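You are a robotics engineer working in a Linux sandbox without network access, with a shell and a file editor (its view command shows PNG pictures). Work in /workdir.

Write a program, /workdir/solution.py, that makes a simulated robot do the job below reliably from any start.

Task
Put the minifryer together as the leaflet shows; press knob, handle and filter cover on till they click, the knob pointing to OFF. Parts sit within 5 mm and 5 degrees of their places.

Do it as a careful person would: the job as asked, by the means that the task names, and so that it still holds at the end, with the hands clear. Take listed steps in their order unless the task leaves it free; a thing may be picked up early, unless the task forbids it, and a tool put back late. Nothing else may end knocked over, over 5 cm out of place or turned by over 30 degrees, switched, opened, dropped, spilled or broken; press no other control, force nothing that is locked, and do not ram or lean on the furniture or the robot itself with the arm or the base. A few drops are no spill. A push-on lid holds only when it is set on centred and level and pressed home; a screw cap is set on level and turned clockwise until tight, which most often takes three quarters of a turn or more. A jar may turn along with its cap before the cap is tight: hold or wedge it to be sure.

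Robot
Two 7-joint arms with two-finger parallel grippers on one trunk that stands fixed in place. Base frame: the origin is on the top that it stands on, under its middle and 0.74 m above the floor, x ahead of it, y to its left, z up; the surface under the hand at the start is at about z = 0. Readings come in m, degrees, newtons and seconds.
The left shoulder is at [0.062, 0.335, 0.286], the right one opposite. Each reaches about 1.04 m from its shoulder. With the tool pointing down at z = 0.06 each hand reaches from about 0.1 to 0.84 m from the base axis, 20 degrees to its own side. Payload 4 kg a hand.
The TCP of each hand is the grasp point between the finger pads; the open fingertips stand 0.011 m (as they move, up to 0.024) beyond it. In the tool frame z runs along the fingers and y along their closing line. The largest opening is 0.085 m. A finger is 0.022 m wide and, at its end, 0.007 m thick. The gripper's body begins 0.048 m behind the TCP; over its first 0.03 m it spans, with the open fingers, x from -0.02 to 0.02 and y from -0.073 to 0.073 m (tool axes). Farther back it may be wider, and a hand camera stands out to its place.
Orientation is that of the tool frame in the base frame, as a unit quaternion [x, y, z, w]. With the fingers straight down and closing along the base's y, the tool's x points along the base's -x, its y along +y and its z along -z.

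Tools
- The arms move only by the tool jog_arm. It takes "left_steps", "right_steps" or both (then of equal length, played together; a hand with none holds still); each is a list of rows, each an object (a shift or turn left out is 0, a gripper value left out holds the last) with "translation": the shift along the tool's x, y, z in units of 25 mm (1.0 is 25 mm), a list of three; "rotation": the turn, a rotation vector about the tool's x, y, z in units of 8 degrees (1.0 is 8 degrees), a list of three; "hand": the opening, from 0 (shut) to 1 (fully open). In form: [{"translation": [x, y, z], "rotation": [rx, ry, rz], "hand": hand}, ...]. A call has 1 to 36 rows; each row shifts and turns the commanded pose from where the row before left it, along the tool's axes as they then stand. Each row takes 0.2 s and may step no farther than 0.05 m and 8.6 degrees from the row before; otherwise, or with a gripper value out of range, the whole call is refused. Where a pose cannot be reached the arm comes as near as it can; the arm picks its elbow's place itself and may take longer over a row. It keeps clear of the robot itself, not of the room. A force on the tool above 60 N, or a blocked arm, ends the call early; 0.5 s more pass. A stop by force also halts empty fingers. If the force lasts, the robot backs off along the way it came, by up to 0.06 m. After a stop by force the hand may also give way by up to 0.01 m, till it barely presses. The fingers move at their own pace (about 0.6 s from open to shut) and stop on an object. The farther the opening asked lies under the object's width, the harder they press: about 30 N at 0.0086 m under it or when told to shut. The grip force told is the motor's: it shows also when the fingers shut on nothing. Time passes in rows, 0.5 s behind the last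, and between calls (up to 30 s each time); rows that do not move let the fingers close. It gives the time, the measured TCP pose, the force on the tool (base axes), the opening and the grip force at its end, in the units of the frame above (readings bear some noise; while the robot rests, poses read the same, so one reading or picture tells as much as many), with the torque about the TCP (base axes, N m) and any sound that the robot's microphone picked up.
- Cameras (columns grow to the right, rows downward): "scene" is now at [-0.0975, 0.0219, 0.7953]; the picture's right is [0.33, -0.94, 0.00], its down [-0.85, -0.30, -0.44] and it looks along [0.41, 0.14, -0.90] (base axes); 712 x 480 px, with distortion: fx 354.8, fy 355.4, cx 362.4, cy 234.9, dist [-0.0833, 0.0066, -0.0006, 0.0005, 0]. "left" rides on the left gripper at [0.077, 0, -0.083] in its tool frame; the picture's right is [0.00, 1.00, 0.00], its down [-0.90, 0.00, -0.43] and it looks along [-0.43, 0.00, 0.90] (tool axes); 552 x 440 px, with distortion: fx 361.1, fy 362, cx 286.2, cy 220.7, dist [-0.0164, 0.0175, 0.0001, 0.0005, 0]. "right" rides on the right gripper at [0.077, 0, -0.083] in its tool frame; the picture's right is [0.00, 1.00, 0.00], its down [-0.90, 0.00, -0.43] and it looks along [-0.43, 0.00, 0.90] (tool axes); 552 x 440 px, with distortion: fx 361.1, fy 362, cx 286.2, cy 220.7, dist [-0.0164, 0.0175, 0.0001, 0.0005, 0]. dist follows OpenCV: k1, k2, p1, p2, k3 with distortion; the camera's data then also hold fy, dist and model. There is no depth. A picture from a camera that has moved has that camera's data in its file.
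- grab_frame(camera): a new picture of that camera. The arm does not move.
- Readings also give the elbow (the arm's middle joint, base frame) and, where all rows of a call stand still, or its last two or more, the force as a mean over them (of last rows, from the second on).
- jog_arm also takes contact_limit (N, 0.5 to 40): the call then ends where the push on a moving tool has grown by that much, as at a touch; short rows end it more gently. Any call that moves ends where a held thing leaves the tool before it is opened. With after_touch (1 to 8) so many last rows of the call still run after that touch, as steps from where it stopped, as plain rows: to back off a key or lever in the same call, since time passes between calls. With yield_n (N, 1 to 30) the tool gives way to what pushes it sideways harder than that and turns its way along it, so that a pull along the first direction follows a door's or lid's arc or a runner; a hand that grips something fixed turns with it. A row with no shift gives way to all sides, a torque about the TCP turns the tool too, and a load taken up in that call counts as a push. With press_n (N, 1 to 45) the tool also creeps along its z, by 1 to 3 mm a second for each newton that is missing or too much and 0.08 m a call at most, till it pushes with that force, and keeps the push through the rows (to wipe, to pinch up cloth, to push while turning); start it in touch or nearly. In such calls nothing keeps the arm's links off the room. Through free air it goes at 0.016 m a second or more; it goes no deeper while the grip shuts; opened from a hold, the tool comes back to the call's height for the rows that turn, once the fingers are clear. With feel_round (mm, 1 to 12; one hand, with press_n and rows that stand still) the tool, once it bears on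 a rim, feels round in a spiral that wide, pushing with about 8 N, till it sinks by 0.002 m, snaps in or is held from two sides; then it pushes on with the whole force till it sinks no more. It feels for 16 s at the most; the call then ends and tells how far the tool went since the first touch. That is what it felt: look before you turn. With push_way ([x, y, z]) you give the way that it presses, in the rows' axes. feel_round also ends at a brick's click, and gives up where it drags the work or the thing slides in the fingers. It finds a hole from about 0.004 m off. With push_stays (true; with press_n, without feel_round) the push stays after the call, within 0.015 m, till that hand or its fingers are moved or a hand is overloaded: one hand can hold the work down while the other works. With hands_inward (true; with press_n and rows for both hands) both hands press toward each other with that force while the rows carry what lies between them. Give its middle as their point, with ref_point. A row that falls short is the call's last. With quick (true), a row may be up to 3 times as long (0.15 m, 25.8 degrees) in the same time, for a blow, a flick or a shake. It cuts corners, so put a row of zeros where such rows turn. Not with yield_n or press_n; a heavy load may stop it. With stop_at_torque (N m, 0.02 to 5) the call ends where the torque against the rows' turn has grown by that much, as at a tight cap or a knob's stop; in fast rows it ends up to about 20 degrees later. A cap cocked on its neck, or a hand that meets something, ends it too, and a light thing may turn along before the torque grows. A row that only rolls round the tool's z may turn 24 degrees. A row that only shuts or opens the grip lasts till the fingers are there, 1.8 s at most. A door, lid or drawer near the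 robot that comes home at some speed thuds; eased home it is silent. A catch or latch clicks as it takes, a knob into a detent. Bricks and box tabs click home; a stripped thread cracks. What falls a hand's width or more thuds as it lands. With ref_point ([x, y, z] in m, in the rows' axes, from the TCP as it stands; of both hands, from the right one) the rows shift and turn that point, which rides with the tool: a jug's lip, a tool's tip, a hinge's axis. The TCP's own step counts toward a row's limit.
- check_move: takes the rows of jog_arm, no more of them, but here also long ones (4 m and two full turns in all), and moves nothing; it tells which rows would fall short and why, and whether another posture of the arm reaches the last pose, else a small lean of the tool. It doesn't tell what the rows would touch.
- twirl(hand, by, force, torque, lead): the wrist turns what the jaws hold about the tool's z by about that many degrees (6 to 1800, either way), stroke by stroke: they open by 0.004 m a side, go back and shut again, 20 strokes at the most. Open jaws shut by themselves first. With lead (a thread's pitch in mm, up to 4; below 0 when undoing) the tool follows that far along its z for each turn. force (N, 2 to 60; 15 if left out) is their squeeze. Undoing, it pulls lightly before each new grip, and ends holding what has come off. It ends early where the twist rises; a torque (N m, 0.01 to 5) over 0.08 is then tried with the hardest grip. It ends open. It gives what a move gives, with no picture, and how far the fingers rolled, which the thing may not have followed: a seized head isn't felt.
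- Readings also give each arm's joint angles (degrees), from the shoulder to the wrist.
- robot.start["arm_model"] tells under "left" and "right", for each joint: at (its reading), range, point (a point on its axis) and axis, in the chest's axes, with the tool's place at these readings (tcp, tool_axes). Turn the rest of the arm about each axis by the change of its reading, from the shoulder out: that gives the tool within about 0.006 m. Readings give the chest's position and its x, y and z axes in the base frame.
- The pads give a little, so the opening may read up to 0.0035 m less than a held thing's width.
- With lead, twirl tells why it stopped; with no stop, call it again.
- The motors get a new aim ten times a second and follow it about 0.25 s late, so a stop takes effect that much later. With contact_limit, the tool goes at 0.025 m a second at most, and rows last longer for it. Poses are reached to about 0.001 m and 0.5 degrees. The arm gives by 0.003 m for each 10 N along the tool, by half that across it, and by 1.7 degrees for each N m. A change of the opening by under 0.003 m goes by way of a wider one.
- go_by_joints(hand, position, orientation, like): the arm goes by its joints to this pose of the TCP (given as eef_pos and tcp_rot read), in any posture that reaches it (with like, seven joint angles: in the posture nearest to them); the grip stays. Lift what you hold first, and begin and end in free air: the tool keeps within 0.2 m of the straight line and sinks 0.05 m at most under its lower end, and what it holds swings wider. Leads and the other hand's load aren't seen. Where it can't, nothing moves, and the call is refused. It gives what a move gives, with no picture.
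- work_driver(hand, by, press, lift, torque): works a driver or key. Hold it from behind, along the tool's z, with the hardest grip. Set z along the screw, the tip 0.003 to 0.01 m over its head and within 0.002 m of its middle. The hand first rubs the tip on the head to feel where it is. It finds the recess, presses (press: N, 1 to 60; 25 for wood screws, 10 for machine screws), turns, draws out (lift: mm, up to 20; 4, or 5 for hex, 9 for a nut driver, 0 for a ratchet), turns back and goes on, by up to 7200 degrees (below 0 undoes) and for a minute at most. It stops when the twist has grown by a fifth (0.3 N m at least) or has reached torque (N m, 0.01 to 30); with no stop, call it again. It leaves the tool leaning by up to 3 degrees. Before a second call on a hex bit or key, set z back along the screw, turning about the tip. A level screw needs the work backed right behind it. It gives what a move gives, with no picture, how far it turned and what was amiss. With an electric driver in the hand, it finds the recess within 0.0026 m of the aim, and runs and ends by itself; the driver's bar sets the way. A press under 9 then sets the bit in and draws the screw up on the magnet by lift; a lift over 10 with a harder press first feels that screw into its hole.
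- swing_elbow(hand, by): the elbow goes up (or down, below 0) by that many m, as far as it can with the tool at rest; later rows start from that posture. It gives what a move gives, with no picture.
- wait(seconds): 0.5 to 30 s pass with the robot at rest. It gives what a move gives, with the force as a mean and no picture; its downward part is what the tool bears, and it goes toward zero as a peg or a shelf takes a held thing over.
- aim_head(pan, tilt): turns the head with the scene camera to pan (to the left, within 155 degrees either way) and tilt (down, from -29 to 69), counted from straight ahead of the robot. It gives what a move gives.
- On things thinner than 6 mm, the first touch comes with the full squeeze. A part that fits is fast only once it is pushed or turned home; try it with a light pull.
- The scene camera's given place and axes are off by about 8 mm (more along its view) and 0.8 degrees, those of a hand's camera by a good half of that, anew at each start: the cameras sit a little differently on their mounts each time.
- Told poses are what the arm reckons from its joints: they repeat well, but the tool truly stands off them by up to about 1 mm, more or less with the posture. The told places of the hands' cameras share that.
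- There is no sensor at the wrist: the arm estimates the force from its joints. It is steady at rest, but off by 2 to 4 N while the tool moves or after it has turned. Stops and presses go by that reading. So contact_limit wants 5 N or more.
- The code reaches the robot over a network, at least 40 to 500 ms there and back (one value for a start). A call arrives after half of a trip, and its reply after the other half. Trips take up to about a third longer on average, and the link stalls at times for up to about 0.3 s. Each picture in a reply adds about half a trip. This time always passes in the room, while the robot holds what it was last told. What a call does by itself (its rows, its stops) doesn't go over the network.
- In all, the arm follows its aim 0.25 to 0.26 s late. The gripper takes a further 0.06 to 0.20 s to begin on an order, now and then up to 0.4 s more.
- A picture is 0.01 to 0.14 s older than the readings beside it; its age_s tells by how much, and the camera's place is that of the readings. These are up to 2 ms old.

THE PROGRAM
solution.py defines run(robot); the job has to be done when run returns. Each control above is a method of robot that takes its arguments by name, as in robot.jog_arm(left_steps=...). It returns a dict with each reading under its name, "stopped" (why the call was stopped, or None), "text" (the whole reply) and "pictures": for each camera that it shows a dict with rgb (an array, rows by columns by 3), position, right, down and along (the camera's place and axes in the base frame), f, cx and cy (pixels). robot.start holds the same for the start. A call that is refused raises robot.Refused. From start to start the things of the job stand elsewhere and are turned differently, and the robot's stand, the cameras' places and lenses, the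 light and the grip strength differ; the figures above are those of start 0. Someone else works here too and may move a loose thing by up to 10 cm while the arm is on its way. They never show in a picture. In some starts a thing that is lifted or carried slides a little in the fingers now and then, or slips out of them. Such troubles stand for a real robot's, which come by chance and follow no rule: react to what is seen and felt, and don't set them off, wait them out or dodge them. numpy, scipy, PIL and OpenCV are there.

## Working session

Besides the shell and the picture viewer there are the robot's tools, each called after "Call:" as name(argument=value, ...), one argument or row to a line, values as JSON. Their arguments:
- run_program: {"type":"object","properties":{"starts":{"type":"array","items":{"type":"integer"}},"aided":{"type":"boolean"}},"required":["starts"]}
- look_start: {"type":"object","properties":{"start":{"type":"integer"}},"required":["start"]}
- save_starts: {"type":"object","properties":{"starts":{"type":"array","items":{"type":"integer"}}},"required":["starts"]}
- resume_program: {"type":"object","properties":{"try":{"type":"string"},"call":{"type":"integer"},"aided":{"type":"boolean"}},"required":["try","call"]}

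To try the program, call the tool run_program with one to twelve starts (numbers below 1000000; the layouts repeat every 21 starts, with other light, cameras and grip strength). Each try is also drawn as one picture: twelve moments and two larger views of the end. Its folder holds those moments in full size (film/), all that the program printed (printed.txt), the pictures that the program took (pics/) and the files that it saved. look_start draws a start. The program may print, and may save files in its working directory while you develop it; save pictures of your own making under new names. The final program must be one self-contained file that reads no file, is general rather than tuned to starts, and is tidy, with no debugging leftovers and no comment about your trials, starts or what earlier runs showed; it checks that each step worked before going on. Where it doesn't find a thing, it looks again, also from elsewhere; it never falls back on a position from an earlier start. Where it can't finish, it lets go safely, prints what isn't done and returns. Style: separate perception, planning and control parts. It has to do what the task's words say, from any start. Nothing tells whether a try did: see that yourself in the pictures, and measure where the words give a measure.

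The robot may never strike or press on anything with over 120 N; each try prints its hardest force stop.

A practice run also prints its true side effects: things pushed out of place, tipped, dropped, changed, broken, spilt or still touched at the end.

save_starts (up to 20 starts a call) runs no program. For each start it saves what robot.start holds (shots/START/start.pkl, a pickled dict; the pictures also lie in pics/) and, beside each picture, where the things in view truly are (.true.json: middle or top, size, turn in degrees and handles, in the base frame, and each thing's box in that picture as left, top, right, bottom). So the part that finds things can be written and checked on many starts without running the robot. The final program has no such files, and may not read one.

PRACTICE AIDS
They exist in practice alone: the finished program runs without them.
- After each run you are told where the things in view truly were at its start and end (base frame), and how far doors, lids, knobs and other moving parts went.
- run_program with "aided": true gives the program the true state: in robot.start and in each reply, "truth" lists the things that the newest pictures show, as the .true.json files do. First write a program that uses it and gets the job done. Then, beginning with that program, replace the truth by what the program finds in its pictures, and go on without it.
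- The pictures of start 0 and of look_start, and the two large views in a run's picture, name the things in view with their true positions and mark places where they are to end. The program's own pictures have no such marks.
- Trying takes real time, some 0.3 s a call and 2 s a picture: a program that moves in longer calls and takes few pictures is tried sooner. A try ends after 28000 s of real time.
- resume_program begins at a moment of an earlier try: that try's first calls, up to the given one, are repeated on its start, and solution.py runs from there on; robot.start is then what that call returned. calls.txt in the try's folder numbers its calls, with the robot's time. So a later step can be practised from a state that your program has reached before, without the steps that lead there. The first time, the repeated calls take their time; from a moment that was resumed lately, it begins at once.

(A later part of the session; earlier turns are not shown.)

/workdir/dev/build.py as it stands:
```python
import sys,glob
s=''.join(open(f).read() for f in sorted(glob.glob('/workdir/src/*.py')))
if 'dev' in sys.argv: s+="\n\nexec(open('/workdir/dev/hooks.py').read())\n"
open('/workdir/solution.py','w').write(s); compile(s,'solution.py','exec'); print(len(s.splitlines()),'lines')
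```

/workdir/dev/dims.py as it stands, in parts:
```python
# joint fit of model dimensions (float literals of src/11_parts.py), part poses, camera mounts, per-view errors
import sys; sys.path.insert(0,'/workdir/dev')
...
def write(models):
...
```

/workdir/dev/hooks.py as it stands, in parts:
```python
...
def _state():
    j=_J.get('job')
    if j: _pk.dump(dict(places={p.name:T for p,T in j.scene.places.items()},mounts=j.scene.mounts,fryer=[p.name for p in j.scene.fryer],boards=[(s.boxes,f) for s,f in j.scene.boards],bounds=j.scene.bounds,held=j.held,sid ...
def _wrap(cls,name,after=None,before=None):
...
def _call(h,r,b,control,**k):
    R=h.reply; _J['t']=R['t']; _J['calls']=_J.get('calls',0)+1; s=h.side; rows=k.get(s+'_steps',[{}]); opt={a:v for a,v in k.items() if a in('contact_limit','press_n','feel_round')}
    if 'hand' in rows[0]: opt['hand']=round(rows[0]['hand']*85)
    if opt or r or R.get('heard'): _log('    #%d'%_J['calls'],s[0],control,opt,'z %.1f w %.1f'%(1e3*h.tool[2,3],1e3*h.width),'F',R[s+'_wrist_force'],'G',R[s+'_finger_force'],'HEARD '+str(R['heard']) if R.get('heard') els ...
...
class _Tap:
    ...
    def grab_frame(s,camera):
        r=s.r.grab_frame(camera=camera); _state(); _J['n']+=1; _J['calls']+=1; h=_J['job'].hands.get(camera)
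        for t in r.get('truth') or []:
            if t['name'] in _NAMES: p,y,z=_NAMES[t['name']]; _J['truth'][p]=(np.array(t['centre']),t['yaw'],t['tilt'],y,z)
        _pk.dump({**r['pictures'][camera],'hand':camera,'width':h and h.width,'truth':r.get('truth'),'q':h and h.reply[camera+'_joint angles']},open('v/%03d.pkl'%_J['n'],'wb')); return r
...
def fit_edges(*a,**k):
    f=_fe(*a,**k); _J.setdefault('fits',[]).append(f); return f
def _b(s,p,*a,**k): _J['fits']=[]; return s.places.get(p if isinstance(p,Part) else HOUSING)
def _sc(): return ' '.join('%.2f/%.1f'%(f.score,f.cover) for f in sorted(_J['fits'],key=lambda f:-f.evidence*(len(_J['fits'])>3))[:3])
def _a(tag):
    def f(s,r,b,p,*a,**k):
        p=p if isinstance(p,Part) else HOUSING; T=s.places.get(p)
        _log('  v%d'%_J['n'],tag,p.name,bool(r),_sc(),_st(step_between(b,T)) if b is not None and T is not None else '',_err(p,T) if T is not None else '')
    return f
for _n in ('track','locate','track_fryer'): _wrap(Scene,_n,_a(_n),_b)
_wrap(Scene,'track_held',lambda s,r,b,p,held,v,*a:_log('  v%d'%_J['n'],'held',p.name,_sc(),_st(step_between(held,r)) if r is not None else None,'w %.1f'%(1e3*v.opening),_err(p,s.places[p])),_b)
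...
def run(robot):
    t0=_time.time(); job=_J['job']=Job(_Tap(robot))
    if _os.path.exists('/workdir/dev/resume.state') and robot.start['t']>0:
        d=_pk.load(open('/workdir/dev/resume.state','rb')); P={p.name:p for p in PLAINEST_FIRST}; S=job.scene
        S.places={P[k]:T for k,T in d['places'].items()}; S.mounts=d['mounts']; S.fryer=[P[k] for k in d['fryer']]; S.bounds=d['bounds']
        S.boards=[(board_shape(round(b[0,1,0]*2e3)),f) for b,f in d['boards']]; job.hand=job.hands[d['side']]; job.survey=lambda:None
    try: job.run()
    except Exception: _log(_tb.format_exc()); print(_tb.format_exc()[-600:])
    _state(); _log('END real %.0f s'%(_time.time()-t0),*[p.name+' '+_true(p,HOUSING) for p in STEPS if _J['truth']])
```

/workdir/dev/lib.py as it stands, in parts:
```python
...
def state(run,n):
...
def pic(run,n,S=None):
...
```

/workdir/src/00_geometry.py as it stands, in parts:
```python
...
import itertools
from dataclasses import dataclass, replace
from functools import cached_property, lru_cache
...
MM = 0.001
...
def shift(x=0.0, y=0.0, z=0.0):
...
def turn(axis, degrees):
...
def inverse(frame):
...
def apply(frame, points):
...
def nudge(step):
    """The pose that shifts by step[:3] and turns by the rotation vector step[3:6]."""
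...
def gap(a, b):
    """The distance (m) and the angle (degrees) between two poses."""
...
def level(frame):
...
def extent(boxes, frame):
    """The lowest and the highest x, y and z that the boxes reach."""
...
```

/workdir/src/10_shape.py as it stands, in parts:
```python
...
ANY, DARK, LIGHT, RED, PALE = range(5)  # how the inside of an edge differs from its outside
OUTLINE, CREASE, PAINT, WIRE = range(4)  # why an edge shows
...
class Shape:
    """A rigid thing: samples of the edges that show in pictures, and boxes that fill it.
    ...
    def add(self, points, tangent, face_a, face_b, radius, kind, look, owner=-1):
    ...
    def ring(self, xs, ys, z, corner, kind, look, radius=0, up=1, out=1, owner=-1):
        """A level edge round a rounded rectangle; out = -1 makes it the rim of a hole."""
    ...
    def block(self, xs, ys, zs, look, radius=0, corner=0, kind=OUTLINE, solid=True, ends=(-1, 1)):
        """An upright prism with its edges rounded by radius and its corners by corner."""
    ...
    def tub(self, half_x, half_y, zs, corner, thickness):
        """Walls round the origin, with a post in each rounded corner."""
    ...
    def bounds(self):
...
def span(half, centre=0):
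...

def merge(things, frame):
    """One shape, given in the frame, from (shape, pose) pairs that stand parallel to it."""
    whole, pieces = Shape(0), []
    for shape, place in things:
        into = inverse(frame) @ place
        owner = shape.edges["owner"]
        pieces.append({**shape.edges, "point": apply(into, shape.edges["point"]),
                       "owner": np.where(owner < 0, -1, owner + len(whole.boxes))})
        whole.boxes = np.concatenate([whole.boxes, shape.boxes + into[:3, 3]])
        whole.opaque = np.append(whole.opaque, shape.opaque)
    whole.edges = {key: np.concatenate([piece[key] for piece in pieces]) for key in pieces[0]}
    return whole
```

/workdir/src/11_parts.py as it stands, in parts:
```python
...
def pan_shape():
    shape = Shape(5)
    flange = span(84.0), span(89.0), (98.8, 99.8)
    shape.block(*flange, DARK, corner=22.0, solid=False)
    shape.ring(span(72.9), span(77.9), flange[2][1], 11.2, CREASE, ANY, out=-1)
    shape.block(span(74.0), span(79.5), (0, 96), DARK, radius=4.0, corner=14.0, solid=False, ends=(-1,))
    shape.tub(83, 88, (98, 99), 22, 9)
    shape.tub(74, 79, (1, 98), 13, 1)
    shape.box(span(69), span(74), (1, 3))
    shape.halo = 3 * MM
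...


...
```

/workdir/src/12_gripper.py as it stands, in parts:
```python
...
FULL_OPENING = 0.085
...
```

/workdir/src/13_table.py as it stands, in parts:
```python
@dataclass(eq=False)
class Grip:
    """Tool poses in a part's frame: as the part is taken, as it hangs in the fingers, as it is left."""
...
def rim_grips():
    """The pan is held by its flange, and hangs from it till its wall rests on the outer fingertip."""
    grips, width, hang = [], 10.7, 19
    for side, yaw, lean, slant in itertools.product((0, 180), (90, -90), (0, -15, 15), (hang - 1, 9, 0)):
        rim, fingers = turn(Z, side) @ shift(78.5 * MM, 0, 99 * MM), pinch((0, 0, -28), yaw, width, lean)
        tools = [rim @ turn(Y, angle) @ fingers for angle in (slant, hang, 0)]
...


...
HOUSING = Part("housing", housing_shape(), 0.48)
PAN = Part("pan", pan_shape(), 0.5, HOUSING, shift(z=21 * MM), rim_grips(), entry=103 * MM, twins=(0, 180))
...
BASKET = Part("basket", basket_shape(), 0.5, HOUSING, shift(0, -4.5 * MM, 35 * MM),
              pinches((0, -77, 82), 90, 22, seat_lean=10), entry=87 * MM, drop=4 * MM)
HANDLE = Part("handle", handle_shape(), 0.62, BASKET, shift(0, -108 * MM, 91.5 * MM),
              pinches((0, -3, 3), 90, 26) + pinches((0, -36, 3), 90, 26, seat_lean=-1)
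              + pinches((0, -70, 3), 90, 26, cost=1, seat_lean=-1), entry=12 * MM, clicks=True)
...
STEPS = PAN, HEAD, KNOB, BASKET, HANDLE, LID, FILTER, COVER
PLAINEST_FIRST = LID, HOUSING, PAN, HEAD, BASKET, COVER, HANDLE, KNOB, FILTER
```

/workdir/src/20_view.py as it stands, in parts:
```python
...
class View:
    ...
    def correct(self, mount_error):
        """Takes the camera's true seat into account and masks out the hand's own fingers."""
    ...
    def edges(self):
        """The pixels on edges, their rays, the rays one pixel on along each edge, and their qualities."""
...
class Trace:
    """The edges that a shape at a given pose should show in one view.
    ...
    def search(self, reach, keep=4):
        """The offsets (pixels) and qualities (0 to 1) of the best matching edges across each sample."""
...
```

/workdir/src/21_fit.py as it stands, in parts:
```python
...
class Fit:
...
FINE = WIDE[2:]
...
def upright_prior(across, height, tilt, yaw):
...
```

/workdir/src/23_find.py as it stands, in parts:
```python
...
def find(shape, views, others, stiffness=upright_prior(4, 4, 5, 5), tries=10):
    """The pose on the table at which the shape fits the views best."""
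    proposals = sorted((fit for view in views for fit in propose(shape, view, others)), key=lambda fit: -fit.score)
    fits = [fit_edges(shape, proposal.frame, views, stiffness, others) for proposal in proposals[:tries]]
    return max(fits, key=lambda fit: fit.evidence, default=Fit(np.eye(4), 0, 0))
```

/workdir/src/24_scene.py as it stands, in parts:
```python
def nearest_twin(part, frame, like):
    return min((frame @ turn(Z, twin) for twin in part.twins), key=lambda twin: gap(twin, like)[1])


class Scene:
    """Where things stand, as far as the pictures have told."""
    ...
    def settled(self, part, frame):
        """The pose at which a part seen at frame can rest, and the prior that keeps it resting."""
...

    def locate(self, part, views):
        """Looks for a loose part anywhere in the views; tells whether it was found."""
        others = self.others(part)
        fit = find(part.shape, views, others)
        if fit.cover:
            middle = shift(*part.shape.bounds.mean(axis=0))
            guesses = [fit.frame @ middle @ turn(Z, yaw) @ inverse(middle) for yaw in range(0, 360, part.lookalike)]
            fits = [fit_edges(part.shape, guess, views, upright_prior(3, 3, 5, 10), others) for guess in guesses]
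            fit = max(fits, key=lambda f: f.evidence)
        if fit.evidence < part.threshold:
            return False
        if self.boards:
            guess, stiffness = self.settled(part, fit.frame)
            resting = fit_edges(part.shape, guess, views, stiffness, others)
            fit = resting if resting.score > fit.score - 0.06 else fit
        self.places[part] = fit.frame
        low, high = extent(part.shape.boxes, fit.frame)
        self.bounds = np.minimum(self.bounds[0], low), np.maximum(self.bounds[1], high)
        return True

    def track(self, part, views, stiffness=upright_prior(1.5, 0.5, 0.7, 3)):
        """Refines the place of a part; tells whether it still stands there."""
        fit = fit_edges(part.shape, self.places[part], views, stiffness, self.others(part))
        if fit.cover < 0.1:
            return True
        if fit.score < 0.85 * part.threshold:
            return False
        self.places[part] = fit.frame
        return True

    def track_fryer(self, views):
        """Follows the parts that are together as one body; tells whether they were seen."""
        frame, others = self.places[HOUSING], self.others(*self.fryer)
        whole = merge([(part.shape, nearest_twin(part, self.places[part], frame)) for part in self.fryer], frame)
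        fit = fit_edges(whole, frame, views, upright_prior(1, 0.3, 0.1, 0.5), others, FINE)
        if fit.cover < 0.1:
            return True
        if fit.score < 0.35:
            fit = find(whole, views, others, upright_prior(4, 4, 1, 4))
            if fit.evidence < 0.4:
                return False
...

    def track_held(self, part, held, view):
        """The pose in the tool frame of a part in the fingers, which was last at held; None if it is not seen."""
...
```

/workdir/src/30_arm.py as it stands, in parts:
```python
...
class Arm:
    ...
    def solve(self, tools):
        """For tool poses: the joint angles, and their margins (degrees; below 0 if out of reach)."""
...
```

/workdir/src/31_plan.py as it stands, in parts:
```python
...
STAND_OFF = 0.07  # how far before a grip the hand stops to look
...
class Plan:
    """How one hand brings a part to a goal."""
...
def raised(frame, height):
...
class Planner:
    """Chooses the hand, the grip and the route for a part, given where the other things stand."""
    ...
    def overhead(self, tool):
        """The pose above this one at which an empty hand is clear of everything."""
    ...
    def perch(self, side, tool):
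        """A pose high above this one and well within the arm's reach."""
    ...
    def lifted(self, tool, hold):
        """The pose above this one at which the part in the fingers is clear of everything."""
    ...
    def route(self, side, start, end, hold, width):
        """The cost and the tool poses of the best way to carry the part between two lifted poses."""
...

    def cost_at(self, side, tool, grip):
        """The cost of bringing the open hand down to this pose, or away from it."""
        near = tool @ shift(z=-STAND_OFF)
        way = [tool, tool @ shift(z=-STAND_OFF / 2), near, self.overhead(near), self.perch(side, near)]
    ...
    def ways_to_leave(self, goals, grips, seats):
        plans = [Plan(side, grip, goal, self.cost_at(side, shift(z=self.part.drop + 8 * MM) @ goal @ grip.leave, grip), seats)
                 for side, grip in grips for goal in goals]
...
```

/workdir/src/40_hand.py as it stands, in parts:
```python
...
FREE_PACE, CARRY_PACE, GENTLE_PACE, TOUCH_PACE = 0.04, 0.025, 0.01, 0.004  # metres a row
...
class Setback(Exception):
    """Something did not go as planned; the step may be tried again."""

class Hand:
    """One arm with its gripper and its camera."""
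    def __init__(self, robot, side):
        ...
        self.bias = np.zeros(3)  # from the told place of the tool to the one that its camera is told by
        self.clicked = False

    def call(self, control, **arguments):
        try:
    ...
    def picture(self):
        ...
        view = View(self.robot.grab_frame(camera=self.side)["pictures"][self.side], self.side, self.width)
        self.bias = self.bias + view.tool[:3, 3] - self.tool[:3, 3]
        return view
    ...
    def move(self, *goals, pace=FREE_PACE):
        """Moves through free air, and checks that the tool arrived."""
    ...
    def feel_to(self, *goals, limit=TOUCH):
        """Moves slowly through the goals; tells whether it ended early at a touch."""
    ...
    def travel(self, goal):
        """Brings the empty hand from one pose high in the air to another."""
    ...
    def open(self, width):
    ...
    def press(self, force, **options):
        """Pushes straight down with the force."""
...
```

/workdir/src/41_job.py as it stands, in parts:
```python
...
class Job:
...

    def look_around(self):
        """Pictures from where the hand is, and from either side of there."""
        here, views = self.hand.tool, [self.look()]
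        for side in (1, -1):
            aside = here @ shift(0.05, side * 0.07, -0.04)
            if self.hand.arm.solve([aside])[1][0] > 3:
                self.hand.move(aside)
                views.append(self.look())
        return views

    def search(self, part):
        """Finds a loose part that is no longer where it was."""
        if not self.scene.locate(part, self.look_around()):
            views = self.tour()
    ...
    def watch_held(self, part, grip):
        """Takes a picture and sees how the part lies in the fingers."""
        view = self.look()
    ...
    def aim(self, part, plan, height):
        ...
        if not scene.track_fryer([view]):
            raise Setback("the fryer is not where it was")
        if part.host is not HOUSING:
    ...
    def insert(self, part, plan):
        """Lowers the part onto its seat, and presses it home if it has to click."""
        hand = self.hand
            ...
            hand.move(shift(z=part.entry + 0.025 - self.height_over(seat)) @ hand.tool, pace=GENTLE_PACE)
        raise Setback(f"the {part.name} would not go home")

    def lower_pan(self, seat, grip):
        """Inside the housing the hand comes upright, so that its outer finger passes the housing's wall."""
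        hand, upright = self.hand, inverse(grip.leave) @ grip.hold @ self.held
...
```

View /tmp/s.png

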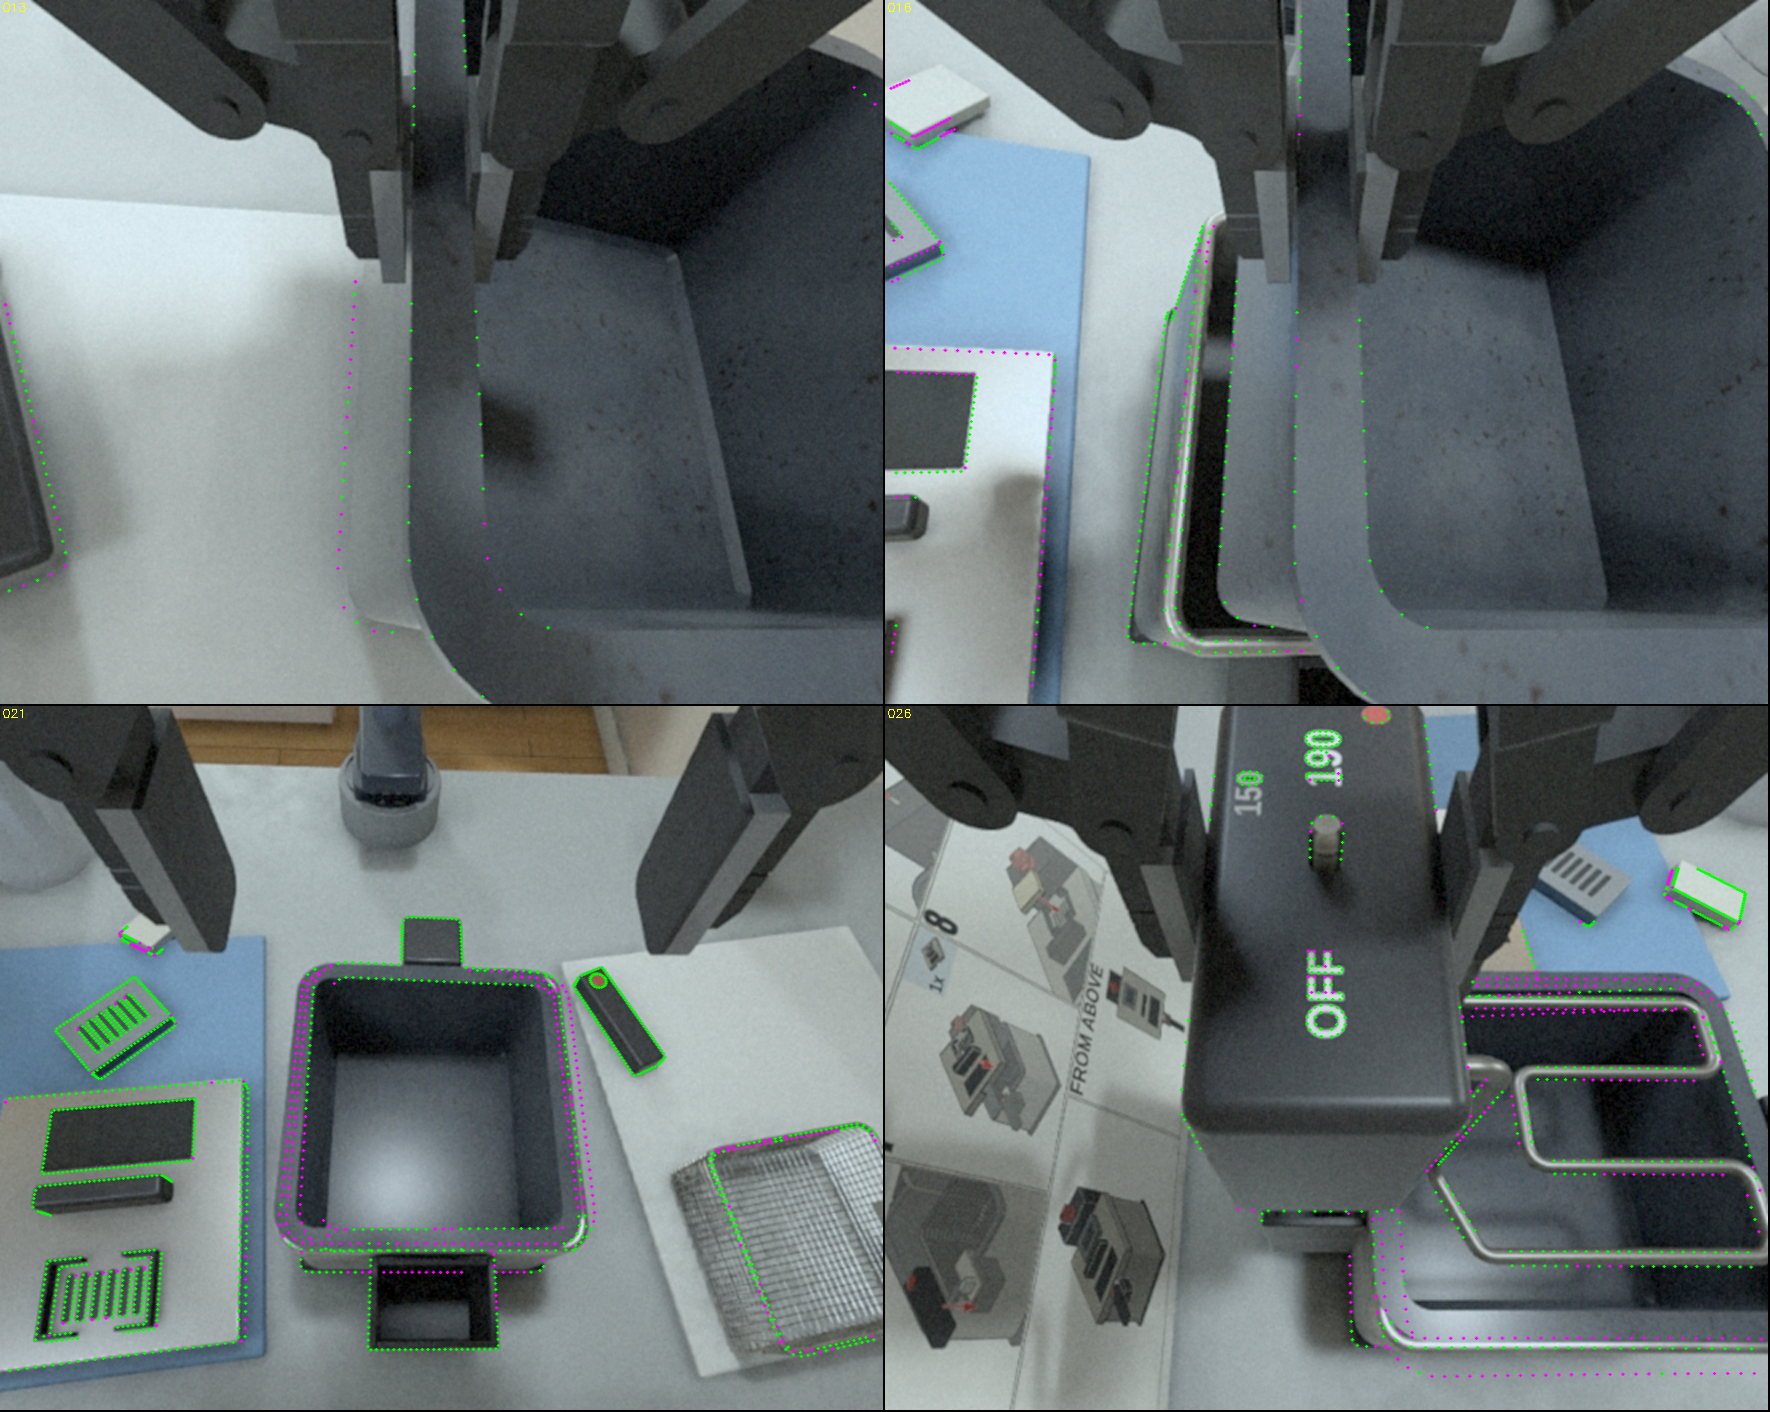

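```bash
cd /workdir/dev; cat > a.py <<'EOF'
from lib import *
# residual of the pan's bottom ring with the pose fixed by the flange and the table
for run in ('017_start63','017_start64'):
  for ns in ((11,12),(12,),(13,)):
    S=state(run,12); vs=[pic(run,n,S) for n in ns]
    sh=Shape(5); flange = span(84.0), span(89.0), (98.8, 99.8)
    sh.block(*flange, DARK, corner=22.0, solid=False); sh.ring(span(72.9), span(77.9), flange[2][1], 11.2, CREASE, ANY, out=-1); sh.tub(83, 88, (98, 99), 22, 9)
    f=fit_edges(sh,level(S.places[PAN]),vs,upright_prior(3,3,.01,3))
    for v in vs:
        t=Trace(v,PAN.shape,f.frame); pl,q=t.search(7); k=(t.points[:,2]<.01)&(q[:,0]>.3)
        mm=pl[:,0]/np.linalg.norm(t.jacobian[:,:3],axis=1)*1e3
        for nm,kk in (('x',abs(t.points[:,1])<.06),('y',abs(t.points[:,0])<.055)):
            if (k&kk).sum()>3: print(run,v.name,round(f.score,2),nm,(k&kk).sum(),np.median(mm[k&kk]).round(1))
EOF
python a.py
```

```text
017_start63 011 0.94 x 24 -3.8
017_start63 012 0.94 x 24 1.8
017_start63 012 0.93 x 24 2.0
017_start63 013 0.85 x 17 2.1
017_start64 011 0.88 x 24 -4.4
017_start64 012 0.88 x 24 -1.5
017_start64 012 0.87 x 24 -1.4
017_start64 013 0.74 x 17 0.8
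```

```bash
cd /workdir; python - <<'EOF'
import re
def sub(f,a,b,n=1):
    s=open(f).read(); assert s.count(a)>=1,(f,a); open(f,'w').write(s.replace(a,b))
sub('src/11_parts.py','shape.block(span(74.0), span(79.5), (0, 96)','shape.block(span(72.6), span(78.0), (0, 96)')
sub('src/13_table.py','grips, width, hang = [], 10.7, 19','grips, width, hang = [], 10.7, 20')
sub('src/13_table.py','(hang - 1, 9, 0)','(hang - 1.5, 9, 0)')
sub('src/13_table.py','turn(Z, side) @ shift(78.5 * MM, 0, 99 * MM)','turn(Z, side) @ shift(*RIM)')
sub('src/13_table.py','@dataclass(eq=False)\nclass Grip:','RIM = np.array([78.5, 0, 99]) * MM  # the middle of the pan\'s flange on one side\n\n\n@dataclass(eq=False)\nclass Grip:')
s=open('src/10_shape.py').read()
s=s[:s.index('def merge(')]+'''def merge(things, frame):
    """One shape, given in the frame, from (shape, pose) pairs that stand parallel to it."""
    whole, pieces = Shape(0), []
    for shape, place in things:
        into, points, owner = inverse(frame) @ place, shape.edges["point"], shape.edges["owner"]
        clear = np.ones(len(points), bool)
        for other, its_place in things:
            if other.halo and other is not shape:
                offsets = np.abs(apply(inverse(its_place) @ place, points)[:, None] - other.boxes.mean(axis=1))
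                clear &= (offsets - np.ptp(other.boxes, axis=1) / 2).max(axis=2).min(axis=1) > 2 * other.halo
        piece = dict(shape.edges, point=apply(into, points), owner=np.where(owner < 0, -1, owner + len(whole.boxes)))
        pieces.append({key: values[clear] for key, values in piece.items()})
        whole.boxes = np.concatenate([whole.boxes, shape.boxes + into[:3, 3]])
        whole.opaque = np.append(whole.opaque, shape.opaque)
    whole.edges = {key: np.concatenate([piece[key] for piece in pieces]) for key in pieces[0]}
    return whole


'''
open('src/10_shape.py','w').write(s)
open('src/21_fit.py','a').write('''def best_fit(shape, guesses, *arguments):
    fits = (fit_edges(shape, guess, *arguments) for guess in guesses)
    return max(fits, key=lambda fit: fit.evidence, default=Fit(np.eye(4), 0, 0))


''')
s=open('src/23_find.py').read()
s=s[:s.index('    fits = [fit_edges(shape, proposal')]+'''    return best_fit(shape, [proposal.frame for proposal in proposals[:tries]], views, stiffness, others)


def orient(shape, frame, views, others, step):
    """The best fit among the shape's turns round its middle, which may look much alike."""
    middle = shift(*shape.bounds.mean(axis=0))
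    guesses = [frame @ middle @ turn(Z, yaw) @ inverse(middle) for yaw in range(0, 360, step)]
    return best_fit(shape, guesses, views, upright_prior(3, 3, 5, 10), others)


'''
open('src/23_find.py','w').write(s)

s=open('src/24_scene.py').read()
a=s.index('    def locate(')
s=s[:a]+'''    def locate(self, part, views):
        """Looks for a loose part anywhere in the views; tells whether it was found."""
        others = self.others(part)
        fit = orient(part.shape, find(part.shape, views, others).frame, views, others, part.lookalike)
        if fit.evidence < part.threshold:
            return False
        if self.boards:
            guess, stiffness = self.settled(part, fit.frame)
            resting = fit_edges(part.shape, guess, views, stiffness, others)
            fit = resting if resting.score > fit.score - 0.06 else fit
        self.places[part] = fit.frame
        low, high = extent(part.shape.boxes, fit.frame)
        self.bounds = np.minimum(self.bounds[0], low), np.maximum(self.bounds[1], high)
        return True

    def track(self, part, views, stiffness=upright_prior(1.5, 0.5, 0.7, 3)):
        """Refines the place of a part; tells whether it still stands there."""
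        fit = fit_edges(part.shape, self.places[part], views, stiffness, self.others(part))
        if fit.cover < 0.1:
            return True
        if fit.score < 0.85 * part.threshold:
            return False
        self.places[part] = fit.frame
        return True

    def body(self, parts):
        """The shape of parts that move as one, in the frame of the first."""
        frame = self.places[parts[0]]
        return merge([(part.shape, nearest_twin(part, self.places[part], frame)) for part in parts], frame)

    def put(self, parts, frame):
        change = frame @ inverse(self.places[parts[0]])
        self.places.update({part: change @ self.places[part] for part in parts})

    def track_fryer(self, views):
        """Follows the parts that are together as one body; tells whether they were seen."""
        whole, frame, others = self.body(self.fryer), self.places[HOUSING], self.others(*self.fryer)
        fit = fit_edges(whole, frame, views, upright_prior(1, 0.3, 0.1, 0.5), others, FINE)
        if fit.cover < 0.1:
            return True
        guesses = [frame @ shift(x * MM, y * MM) for x, y in AROUND * 2]
        moved = best_fit(whole, guesses[:1] if fit.score > 0.55 else guesses, views, upright_prior(4, 0.3, 0.1, 2), others)
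        fit = moved if moved.score > fit.score + 0.06 else fit
        if fit.score < 0.33:
            return False
        self.put(self.fryer, fit.frame)
        return True

    def locate_fryer(self, views):
        """Looks for the parts that are together anywhere in the views; tells whether they were found."""
        whole, others = self.body(self.fryer), self.others(*self.fryer)
        fit = orient(whole, find(whole, views, others, upright_prior(4, 4, 1, 4)).frame, views, others, 90)
        if fit.evidence > 0.4:
            self.put(self.fryer, fit.frame)
        return fit.evidence > 0.4

    def track_seated(self, parts, views):
        """Sees where parts that move as one have come to lie near their seat; tells whether they were seen."""
        whole, left, others = self.body(parts), self.places[parts[0]], self.others(*parts)
        seat = nearest_twin(parts[0], self.seat(parts[0]), left)
        fit = best_fit(whole, [seat @ shift(x * MM, y * MM) for x, y in AROUND], views, upright_prior(3, 0.3, 0.1, 2), others)
        astray = best_fit(whole, [left, fit.frame, seat @ shift(z=7 * MM)], views, upright_prior(4, 6, 6, 4), others)
        fit = astray if astray.score > fit.score + 0.06 else fit
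        self.put(parts, fit.frame)
        return fit.score > 0.7 * parts[0].threshold

'''+s[s.index('    def track_held('):]
s=s.replace('def nearest_twin(','AROUND = np.array([(0, 0), (4, 4), (-4, 4), (-4, -4), (4, -4)])  # first guesses, in mm from where a thing should be\n\n\ndef nearest_twin(')
open('src/24_scene.py','w').write(s)

sub('src/40_hand.py','''        self.clicked = False

    def call''','''        self.mount_error = np.eye(4)  # of its camera
        self.clicked = False

    def call''')
sub('src/40_hand.py','''        self.bias = self.bias + view''','''        view.correct(self.mount_error)
        self.bias = self.bias + view''')
open('src/40_hand.py','a').write('''''')
s=open('src/40_hand.py').read().rstrip('\n')+'''

    def look_around(self):
        """Pictures from either side of where the hand is, high in the air."""
        here, views = self.tool, []
        for side in (1, -1):
            aside = shift(z=0.04) @ here @ shift(0.05, side * 0.07)
            self.move(aside if self.arm.solve([aside])[1][0] > 5 else here)
            views.append(self.picture())
        return views


'''
open('src/40_hand.py','w').write(s)

s=open('src/31_plan.py').read().rstrip('\n')+'''

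    def plan_slide(self, place, seat, penalties):
        """The best plan that takes hold of a part on its host, to slide it to the middle of its seat; else None."""
        plans = [Plan(side, replace(grip, take=grip.leave, hold=grip.leave), nearest_twin(self.part, seat, place),
                      grip.cost + penalties.get((side, grip), 0) + self.cost_at(side, place @ grip.leave, grip, 8 * MM), True)
                 for side in self.arms for grip in self.part.grips if grip.seats]
        return min((plan for plan in plans if plan.cost < np.inf), key=lambda plan: plan.cost, default=None)


'''
s=s.replace('''    def cost_at(self, side, tool, grip):
        """The cost of bringing the open hand down to this pose, or away from it."""
''','''    def cost_at(self, side, tool, grip, short=0.0):
        """The cost of bringing the open hand down to this pose, or to so far short of it, and away again."""
        tool = shift(z=short) @ tool
''').replace('self.cost_at(side, shift(z=self.part.drop + 8 * MM) @ goal @ grip.leave, grip)','self.cost_at(side, goal @ grip.leave, grip, self.part.drop + 8 * MM)')
open('src/31_plan.py','w').write(s)
EOF
git init -q 2>/dev/null; rm src/41_job.py
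cat > src/41_crew.py <<'EOF'
# Poses from which the left hand sees the table (x, y, z, yaw, lean); the right hand's are mirrored.
LOOKOUTS = ((0.36, 0.30, 0.42, 80, 15), (0.48, 0.32, 0.40, 125, 15), (0.36, 0.25, 0.42, 180, -10),
            (0.33, 0.15, 0.42, -90, 0), (0.40, 0.10, 0.40, 30, -5))
DETOURS = ((0, 0, 0, 0, 0), (-0.06, 0, -0.02, 25, 0), (-0.02, -0.04, 0.03, -25, 0))  # added to them, to look again
REST = (0.33, 0.33, 0.76, 180, -50)


def station(side, x, y, z, yaw, lean):
    mirror = 1 if side == "left" else -1
    return shift(x, mirror * y, z) @ turn(Z, mirror * yaw) @ turn(Y, 180 - lean)


class Crew:
    """Both hands. One works at a time, while the other rests out of its way."""

    def __init__(self, robot):
        self.hands = {side: Hand(robot, side) for side in ("left", "right")}
        self.arms = {side: hand.arm for side, hand in self.hands.items()}
        self.hand = self.hands["right"]

    def use(self, side):
        if side != self.hand.side:
            self.rest()
            self.hands[side].reply = self.hand.reply
            self.hand = self.hands[side]
        if self.hand.width < FULL_OPENING - 2 * MM:
            self.hand.open(FULL_OPENING)
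        return self.hand

    def rest(self):
        self.hand.travel(station(self.hand.side, *REST))

    def tours(self):
        """Yields ever more views of the whole table."""
        views = []
        for detour in DETOURS:
            for side in self.hands:
                hand = self.use(side)
                for lookout in LOOKOUTS:
                    hand.travel(station(side, *np.add(lookout, detour)))
                    views.append(hand.picture())
            yield views


EOF
cat > src/42_transfer.py <<'EOF'
LET_GO_HEIGHT = 12 * MM  # over its seat, up to which a part that does not click may be let go


class Transfer:
    """One hand's work on one part, from the approach to the release."""

    def __init__(self, hand, planner, plan):
        self.hand, self.planner, self.plan = hand, planner, plan
        self.scene, self.part, self.grip = planner.scene, planner.part, plan.grip
        self.opening = self.grip.width + 2 * self.grip.play
        self.held = None  # the part's pose in the tool frame, while it is in the fingers
        self.origin = None  # the part's pose before it was lifted

    def tool_for(self, place):
        return place @ inverse(self.held)

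    def height_over(self, seat):
        return (inverse(seat) @ self.hand.tool @ self.held)[2, 3]

    def watch(self):
        """Takes a picture and sees how the part lies in the fingers."""
        view = self.hand.picture()
        if abs(self.hand.width - self.grip.width) > 5 * MM:
            raise Setback(f"the {self.part.name} is not in the fingers")
        held = self.scene.track_held(self.part, self.held, view)
        if held is None:
            raise Setback(f"the {self.part.name} is not seen in the fingers")
        self.held = held
        return view

    def sight(self):
        """Takes a picture of the part before the fingers; returns the tool pose that takes it."""
        if not self.scene.track(self.part, [self.hand.picture()]):
            raise Moved(f"the {self.part.name} is not where it was")
        return self.scene.places[self.part] @ self.grip.take

    def take(self):
        hand, planner, back = self.hand, self.planner, shift(z=-STAND_OFF)
        hand.travel(planner.perch(hand.side, self.scene.places[self.part] @ self.grip.take @ back))
        take = self.sight()
        hand.move(planner.overhead(take @ back))
        hand.open(self.opening)
        hand.move(take @ back, pace=CARRY_PACE)
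        take = self.sight()
        if hand.feel_to(take @ shift(z=-0.8 * STAND_OFF), take) and gap(hand.tool, take)[0] > 2.5 * MM:
            raise Setback(f"the fingers met something on their way to the {self.part.name}")
        hand.open(0)
        self.held = inverse(self.grip.take)
        self.watch()

    def lift(self):
        self.origin = self.hand.tool @ self.held
        self.held = inverse(self.grip.hold) @ self.grip.take @ self.held
        self.hand.move(self.planner.lifted(self.hand.tool, self.grip.hold), pace=GENTLE_PACE)
        self.watch()

    def carry(self, goal):
        hand, planner, hold = self.hand, self.planner, inverse(self.held)
        ends = (planner.lifted(tool, hold) for tool in (hand.tool, goal @ hold))
        _, tools = planner.route(hand.side, *ends, hold, self.grip.width)
        if tools is None:
            raise Setback(f"there is no way to carry the {self.part.name} as it lies in the fingers")
        hand.move(*tools, pace=CARRY_PACE)

    def lay_down(self, goal):
        self.carry(goal)
        self.hand.move(self.tool_for(shift(z=0.04) @ goal), pace=CARRY_PACE)
        self.hand.feel_to(self.tool_for(shift(z=-0.01) @ goal))

    def watch_seat(self):
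        """Takes a picture that shows the part and its host; returns the seat."""
        scene, part, view = self.scene, self.part, self.watch()
        if not scene.track_fryer([view]):
            raise Moved("the fryer is not where it was")
        if part.host is not HOUSING:
            scene.track(part.host, [view], upright_prior(1, 0.2, 0.2, 0.5))
        return nearest_twin(part, scene.seat(part), self.plan.goal)

    def aim(self):
        """Holds the part just over the mouth of its seat, correcting by pictures; returns the seat."""
        for clearance in (0.025, 0.005, 0.004, 0.004):
            seat = self.watch_seat()
            tool = self.tool_for(seat @ shift(0, -self.part.shy, self.part.entry + clearance))
            miss = np.linalg.norm((tool - self.hand.tool)[:2, 3])
            self.hand.move(raised(tool, self.hand.tool[2, 3]), tool, pace=GENTLE_PACE)
            if clearance < 0.005 and miss < 1 * MM:
                break
        return seat

    def insert(self):
        """Lowers the part onto its seat, and presses it home if it has to click."""
        hand, part = self.hand, self.part
        self.carry(self.plan.goal @ shift(y=-part.shy))
        for attempt in range(3):
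            seat, hand.clicked = self.aim(), False
            if part is PAN:
                self.lower_pan(seat)
            else:
                hand.feel_to(*(self.tool_for(seat @ shift(z=z)) for z in (part.entry + 0.004, -0.005)))
            if part.clicks:
                self.press_home()
            elif attempt and self.height_over(seat) > LET_GO_HEIGHT:
                hand.press(10, feel_round=4)
            if hand.clicked if part.clicks else self.height_over(seat) < LET_GO_HEIGHT:
                return
            hand.move(shift(z=part.entry + 0.025 - self.height_over(seat)) @ hand.tool, pace=GENTLE_PACE)
        raise Setback(f"the {part.name} would not go home")

    def press_home(self):
        for force, options in ((20, {}), (22, {"feel_round": 4})):
            if not self.hand.clicked:
                self.hand.press(force, **options)
        if self.hand.clicked and self.part is HANDLE:
            self.slide(self.scene.seat(BASKET) @ HANDLE.seat)

    def lower_pan(self, seat):
        """Inside the housing the hand comes upright, so that its outer finger passes the housing's wall."""
        hand, grip, hanging = self.hand, self.grip, self.held
        if hand.feel_to(self.tool_for(seat @ shift(z=0.035))):
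            return
        out = np.sign(grip.leave[0, 3])
        slid = np.subtract(*(apply(held, RIM * (out, 1, 1)) for held in (hanging, inverse(grip.hold))))
        self.held = shift(slid[0], 0, slid[2]) @ inverse(grip.leave)
        way = [self.tool_for(seat @ shift(out * x * MM, 0, z * MM)) for x, z in ((3, 35), (3, 15), (-0.5, 5), (-0.5, -2))]
        hand.move(way[0], pace=GENTLE_PACE)
        if hand.feel_to(*way[1:], limit=12) and self.height_over(seat) > LET_GO_HEIGHT:
            self.held = hanging
            hand.move(way[0], self.tool_for(seat @ shift(z=0.035)), pace=GENTLE_PACE)

    def slide(self, seat):
        """Shifts the part, which rests on its host, to the middle of its seat."""
        place = level(self.hand.tool @ self.held)
        self.hand.feel_to(shift(z=place[2, 3] - seat[2, 3] + 0.5 * MM) @ seat @ inverse(place) @ self.hand.tool)

    def release(self):
        hand = self.hand
        if self.held is not None:
            self.scene.places[self.part], self.held = hand.tool @ self.held, None
            hand.open(max(self.opening, hand.width + 10 * MM))
        away = hand.tool @ shift(z=-STAND_OFF * (hand.tool[2, 3] < self.planner.clear_height))
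        hand.move(away, self.planner.overhead(away), pace=CARRY_PACE)
        hand.open(FULL_OPENING)

    def rise(self):
        self.hand.move(self.planner.perch(self.hand.side, self.hand.tool))

    def withdraw(self):
        """After a setback: puts back what the hand carries, and brings the hand up."""
        if self.held is not None and self.origin is not None and self.hand.width > 3 * MM:
            self.hand.move(self.planner.lifted(self.hand.tool, inverse(self.held)), pace=GENTLE_PACE)
            self.lay_down(self.origin)
        self.release()
        self.rise()


EOF
cat > src/43_job.py <<'EOF'
ATTEMPTS = 8


class Job:
    """The steps of the assembly."""

    def __init__(self, robot):
        self.crew = Crew(robot)
        self.scene = Scene({side: arm.shoulder for side, arm in self.crew.arms.items()})

    def survey(self):
        for views in self.crew.tours():
            self.scene.survey(views)
            if len(self.scene.places) == len(PLAINEST_FIRST):
                break
        for side, hand in self.crew.hands.items():
            hand.mount_error = nudge(self.scene.mounts[side])
        if HOUSING not in self.scene.places:
            raise Setback("the housing is not to be seen")

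    def search(self, part):
        """Finds a loose part that is no longer where it was."""
        scene = self.scene
        scene.places.pop(part, None)
        views = self.crew.hand.look_around()
        if scene.locate(part, views) and scene.track_fryer(views):
            return
        for views in self.crew.tours():
            if (scene.track_fryer(views) or scene.locate_fryer(views)) and scene.locate(part, views):
                return
        raise Setback(f"the {part.name} is not to be seen")

    def inspect(self, transfer):
        """Sees where the part has come to lie on the fryer."""
        scene, part, views = self.scene, transfer.part, [transfer.hand.picture()]
        transfer.rise()
        views += transfer.hand.look_around()
        parts = [part]
        if part is HANDLE:
            parts.insert(0, BASKET)
            scene.places[BASKET] = level(scene.places[HANDLE]) @ inverse(HANDLE.seat)
        for _ in range(2):
            seen = scene.track_fryer(views)
            if parts[0].host is not HOUSING:
                scene.track(part.host, views)
            seen &= scene.track_seated(parts, views)
        if not seen:
            raise Setback(f"the {part.name} is not where it was put")

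    def bring(self, part, penalties):
        """Carries the part to its seat, or to a spot from which that is easier; tells whether it is seated."""
        scene = self.scene
        if part not in scene.places:
            self.search(part)
        planner = Planner(self.crew.arms, part, scene)
        plan = planner.plan(scene.places[part], scene.seat(part), penalties)
        if plan is None:
            raise Setback(f"no hand can bring the {part.name} to its place")
        transfer = Transfer(self.crew.use(plan.side), planner, plan)
        try:
            transfer.take()
            transfer.lift()
            if not plan.seats:
                transfer.lay_down(plan.goal)
                transfer.release()
                transfer.rise()
                return False
            transfer.insert()
            transfer.release()
            self.inspect(transfer)
            return True
        except Setback as setback:
            print("Trying again:", setback)
            penalties[plan.side, plan.grip] += 0.5 if isinstance(setback, Moved) else 3
            transfer.withdraw()
            self.search(part)
            return False

    def install(self, part):
        penalties = defaultdict(float)
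        if not any(self.bring(part, penalties) for _ in range(ATTEMPTS)):
            raise Setback(f"the {part.name} could not be fitted")
        self.scene.fryer.append(part)

    def run(self):
        try:
            self.survey()
            for part in STEPS:
                if part not in self.scene.fryer:
                    self.install(part)
            self.crew.rest()
        except Setback as setback:
            print("Not done:", setback)


def run(robot):
    Job(robot).run()
EOF
python - <<'EOF'
def sub(f,a,b,n=1):
    s=open(f).read(); assert s.count(a)>=1,(f,a); open(f,'w').write(s.replace(a,b))
sub('src/00_geometry.py','from dataclasses','from collections import defaultdict\nfrom dataclasses')
sub('src/40_hand.py','class Hand:','''class Moved(Setback):
    """A thing is no longer where it was seen."""


class Hand:''')
sub('dev/hooks.py','held=j.held,side=j.hand.side','side=j.crew.hand.side')
sub('dev/hooks.py',"_J['job'].hands","_J['job'].crew.hands")
sub('dev/hooks.py',"job.hand=job.hands[d['side']]; job.survey=lambda:None","job.crew.hand=job.crew.hands[d['side']]; job.survey=lambda:None\n        for k,h in job.crew.hands.items(): h.mount_error=nudge(S.mounts[k])")
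sub('dev/hooks.py',"('track','locate','track_fryer')","('track','locate','track_fryer','locate_fryer','track_seated')")
sub('dev/hooks.py',"def _b(s,p,*a,**k): _J['fits']=[]; return s.places.get(p if isinstance(p,Part) else HOUSING)","def _pp(p): return p if isinstance(p,Part) else p[0] if isinstance(p[0],Part) else HOUSING\ndef _b(s,p,*a,**k): _J['fits']=[]; return s.places.get(_pp(p))")
sub('dev/hooks.py',"p=p if isinstance(p,Part) else HOUSING; T=","p=_pp(p); T=")
EOF
cat > dev/sub.py <<'EOF'
def sub(f,a,b):
    f='/workdir/'+(f if '/' in f else __import__('glob').glob('/workdir/src/%s*'%f)[0][9:]); s=open(f).read(); assert s.count(a)>=1,(f,a); open(f,'w').write(s.replace(a,b))
def between(f,a,b,new):
    "replace from a up to (not including) b"
    f='/workdir/'+(f if '/' in f else __import__('glob').glob('/workdir/src/%s*'%f)[0][9:]); s=open(f).read(); i=s.index(a); j=s.index(b,i+1) if b else len(s); open(f,'w').write(s[:i]+new+s[j:])
EOF
printf 'runs\nshots\npics\nstart0\n*.pkl\n__pycache__\n*.png\n' > .gitignore; git add -A >/dev/null 2>&1; git commit -qm wip 2>&1 | tail -1; python dev/build.py dev
```

```text
bash: line 592: git: command not found
1689 lines
```

Call:
run_program(
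  starts=[63,64,65],
  aided=true,
)

```text
start 63: the program ran to its end; ended at 901 s after 435 calls; force stops 0; side effects: none; picture: runs/018_start63/film.png
truly, at the start (base frame, m): minifryer housing middle [0.4, 0.184, 0.062], turned -90.0 degrees; oil pan middle [0.183, 0.585, 0.058], turned 7.0 degrees; control head middle [0.561, -0.297, 0.084], turned 98.0 degrees; small fry basket middle [0.439, 0.491, 0.06], turned -175.0 degrees; minifryer lid middle [0.435, -0.051, 0.034], turned -90.0 degrees; grease filter middle [0.178, 0.018, 0.01], turned 14.0 degrees; heat knob middle [0.131, -0.146, 0.011], turned 107.0 degrees; basket handle middle [0.22, 0.214, 0.009], turned 25.0 degrees; filter cover middle [0.251, -0.292, 0.013], turned -170.0 degrees; blue prep board middle [0.365, -0.121, 0.004], turned -90.0 degrees; minifryer leaflet middle [0.65, 0.193, 0.133], turned -89.0 degrees
truly, at the end (base frame, m): minifryer housing middle [0.4, 0.184, 0.062], turned -90.0 degrees; oil pan middle [0.396, 0.182, 0.071], turned -90.0 degrees; control head middle [0.434, 0.184, 0.105], turned -90.0 degrees; small fry basket middle [0.364, 0.184, 0.087], turned -90.0 degrees; minifryer lid middle [0.397, 0.183, 0.14], turned -90.0 degrees; grease filter middle [0.178, 0.017, 0.01], turned 12.0 degrees; heat knob middle [0.508, 0.184, 0.187], turned -91.0 degrees; basket handle middle [0.248, 0.184, 0.136], turned -90.0 degrees; filter cover middle [0.251, -0.292, 0.013], turned -171.0 degrees; blue prep board middle [0.365, -0.121, 0.004], turned -90.0 degrees
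Trying again: the lid is not in the fingers
Trying again: the fryer is not where it was
Not done: the filter is not to be seen

start 64: the program ran to its end; ended at 859 s after 440 calls; force stops 0; side effects: none; picture: runs/018_start64/film.png
truly, at the start (base frame, m): minifryer housing middle [0.362, 0.024, 0.062], turned -92.0 degrees; oil pan middle [0.231, 0.364, 0.058], turned 89.0 degrees; control head middle [0.187, -0.482, 0.082], turned -78.0 degrees; small fry basket middle [0.432, 0.309, 0.06], turned -172.0 degrees; minifryer lid middle [0.404, -0.191, 0.034], turned -86.0 degrees; grease filter middle [0.149, -0.207, 0.01], turned 148.0 degrees; heat knob middle [0.481, -0.507, 0.011], turned -12.0 degrees; basket handle middle [0.253, 0.19, 0.017], turned 114.0 degrees; filter cover middle [0.254, -0.223, 0.015], turned 133.0 degrees; minifryer leaflet middle [0.647, 0.028, 0.133], turned -91.0 degrees
truly, at the end (base frame, m): minifryer housing middle [0.362, 0.024, 0.062], turned -92.0 degrees; oil pan middle [0.358, 0.021, 0.071], turned 88.0 degrees; control head middle [0.396, 0.024, 0.105], turned -92.0 degrees; small fry basket middle [0.324, 0.022, 0.087], turned -93.0 degrees; minifryer lid middle [0.36, 0.027, 0.145], turned -92.0 degrees; grease filter middle [0.149, -0.207, 0.01], turned 148.0 degrees; heat knob middle [0.471, 0.021, 0.186], turned -92.0 degrees; basket handle middle [0.209, 0.029, 0.136], turned -94.0 degrees; filter cover middle [0.254, -0.223, 0.015], turned 133.0 degrees; minifryer leaflet middle [0.647, 0.028, 0.133], turned -91.0 degrees
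Trying again: the right arm was stopped: stopped in row 11 (right hand): the held thing left the tool; the commanded pose is now the measured one
Trying again: the lid is not where it was put
Not done: the lid is not to be seen

start 65: the program ran to its end; ended at 822 s after 397 calls; force stops 0; side effects: none; picture: runs/018_start65/film.png
truly, at the start (base frame, m): minifryer housing middle [0.382, 0.205, 0.062], turned -87.0 degrees; oil pan middle [0.206, 0.584, 0.058], turned 67.0 degrees; control head middle [0.52, -0.298, 0.082], turned 9.0 degrees; small fry basket middle [0.435, 0.539, 0.06], turned 8.0 degrees; minifryer lid middle [0.374, -0.042, 0.034], turned 158.0 degrees; grease filter middle [0.115, 0.014, 0.005], turned -90.0 degrees; heat knob middle [0.267, -0.221, 0.019], turned -120.0 degrees; basket handle middle [0.16, 0.262, 0.009], turned -42.0 degrees; filter cover middle [0.187, -0.087, 0.013], turned 32.0 degrees; minifryer leaflet middle [0.65, 0.36, 0.133], turned -90.0 degrees; blue prep board middle [0.365, -0.071, 0.004], turned -90.0 degrees; white prep board middle [0.355, 0.513, 0.004], turned -92.0 degrees
truly, at the end (base frame, m): minifryer housing middle [0.382, 0.205, 0.062], turned -87.0 degrees; oil pan middle [0.378, 0.208, 0.071], turned 92.0 degrees; control head middle [0.415, 0.208, 0.105], turned -87.0 degrees; small fry basket middle [0.342, 0.203, 0.086], turned -88.0 degrees; minifryer lid middle [0.345, -0.099, 0.034], turned 160.0 degrees; grease filter middle [0.115, 0.014, 0.005], turned -90.0 degrees; heat knob middle [0.49, 0.211, 0.187], turned -87.0 degrees; basket handle middle [0.226, 0.198, 0.136], turned -87.0 degrees; filter cover middle [0.187, -0.087, 0.013], turned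 31.0 degrees; blue prep board middle [0.365, -0.071, 0.004], turned -90.0 degrees
Trying again: the lid is not in the fingers
Trying again: the left arm fell short of its goal
Not done: the lid is not to be seen
```

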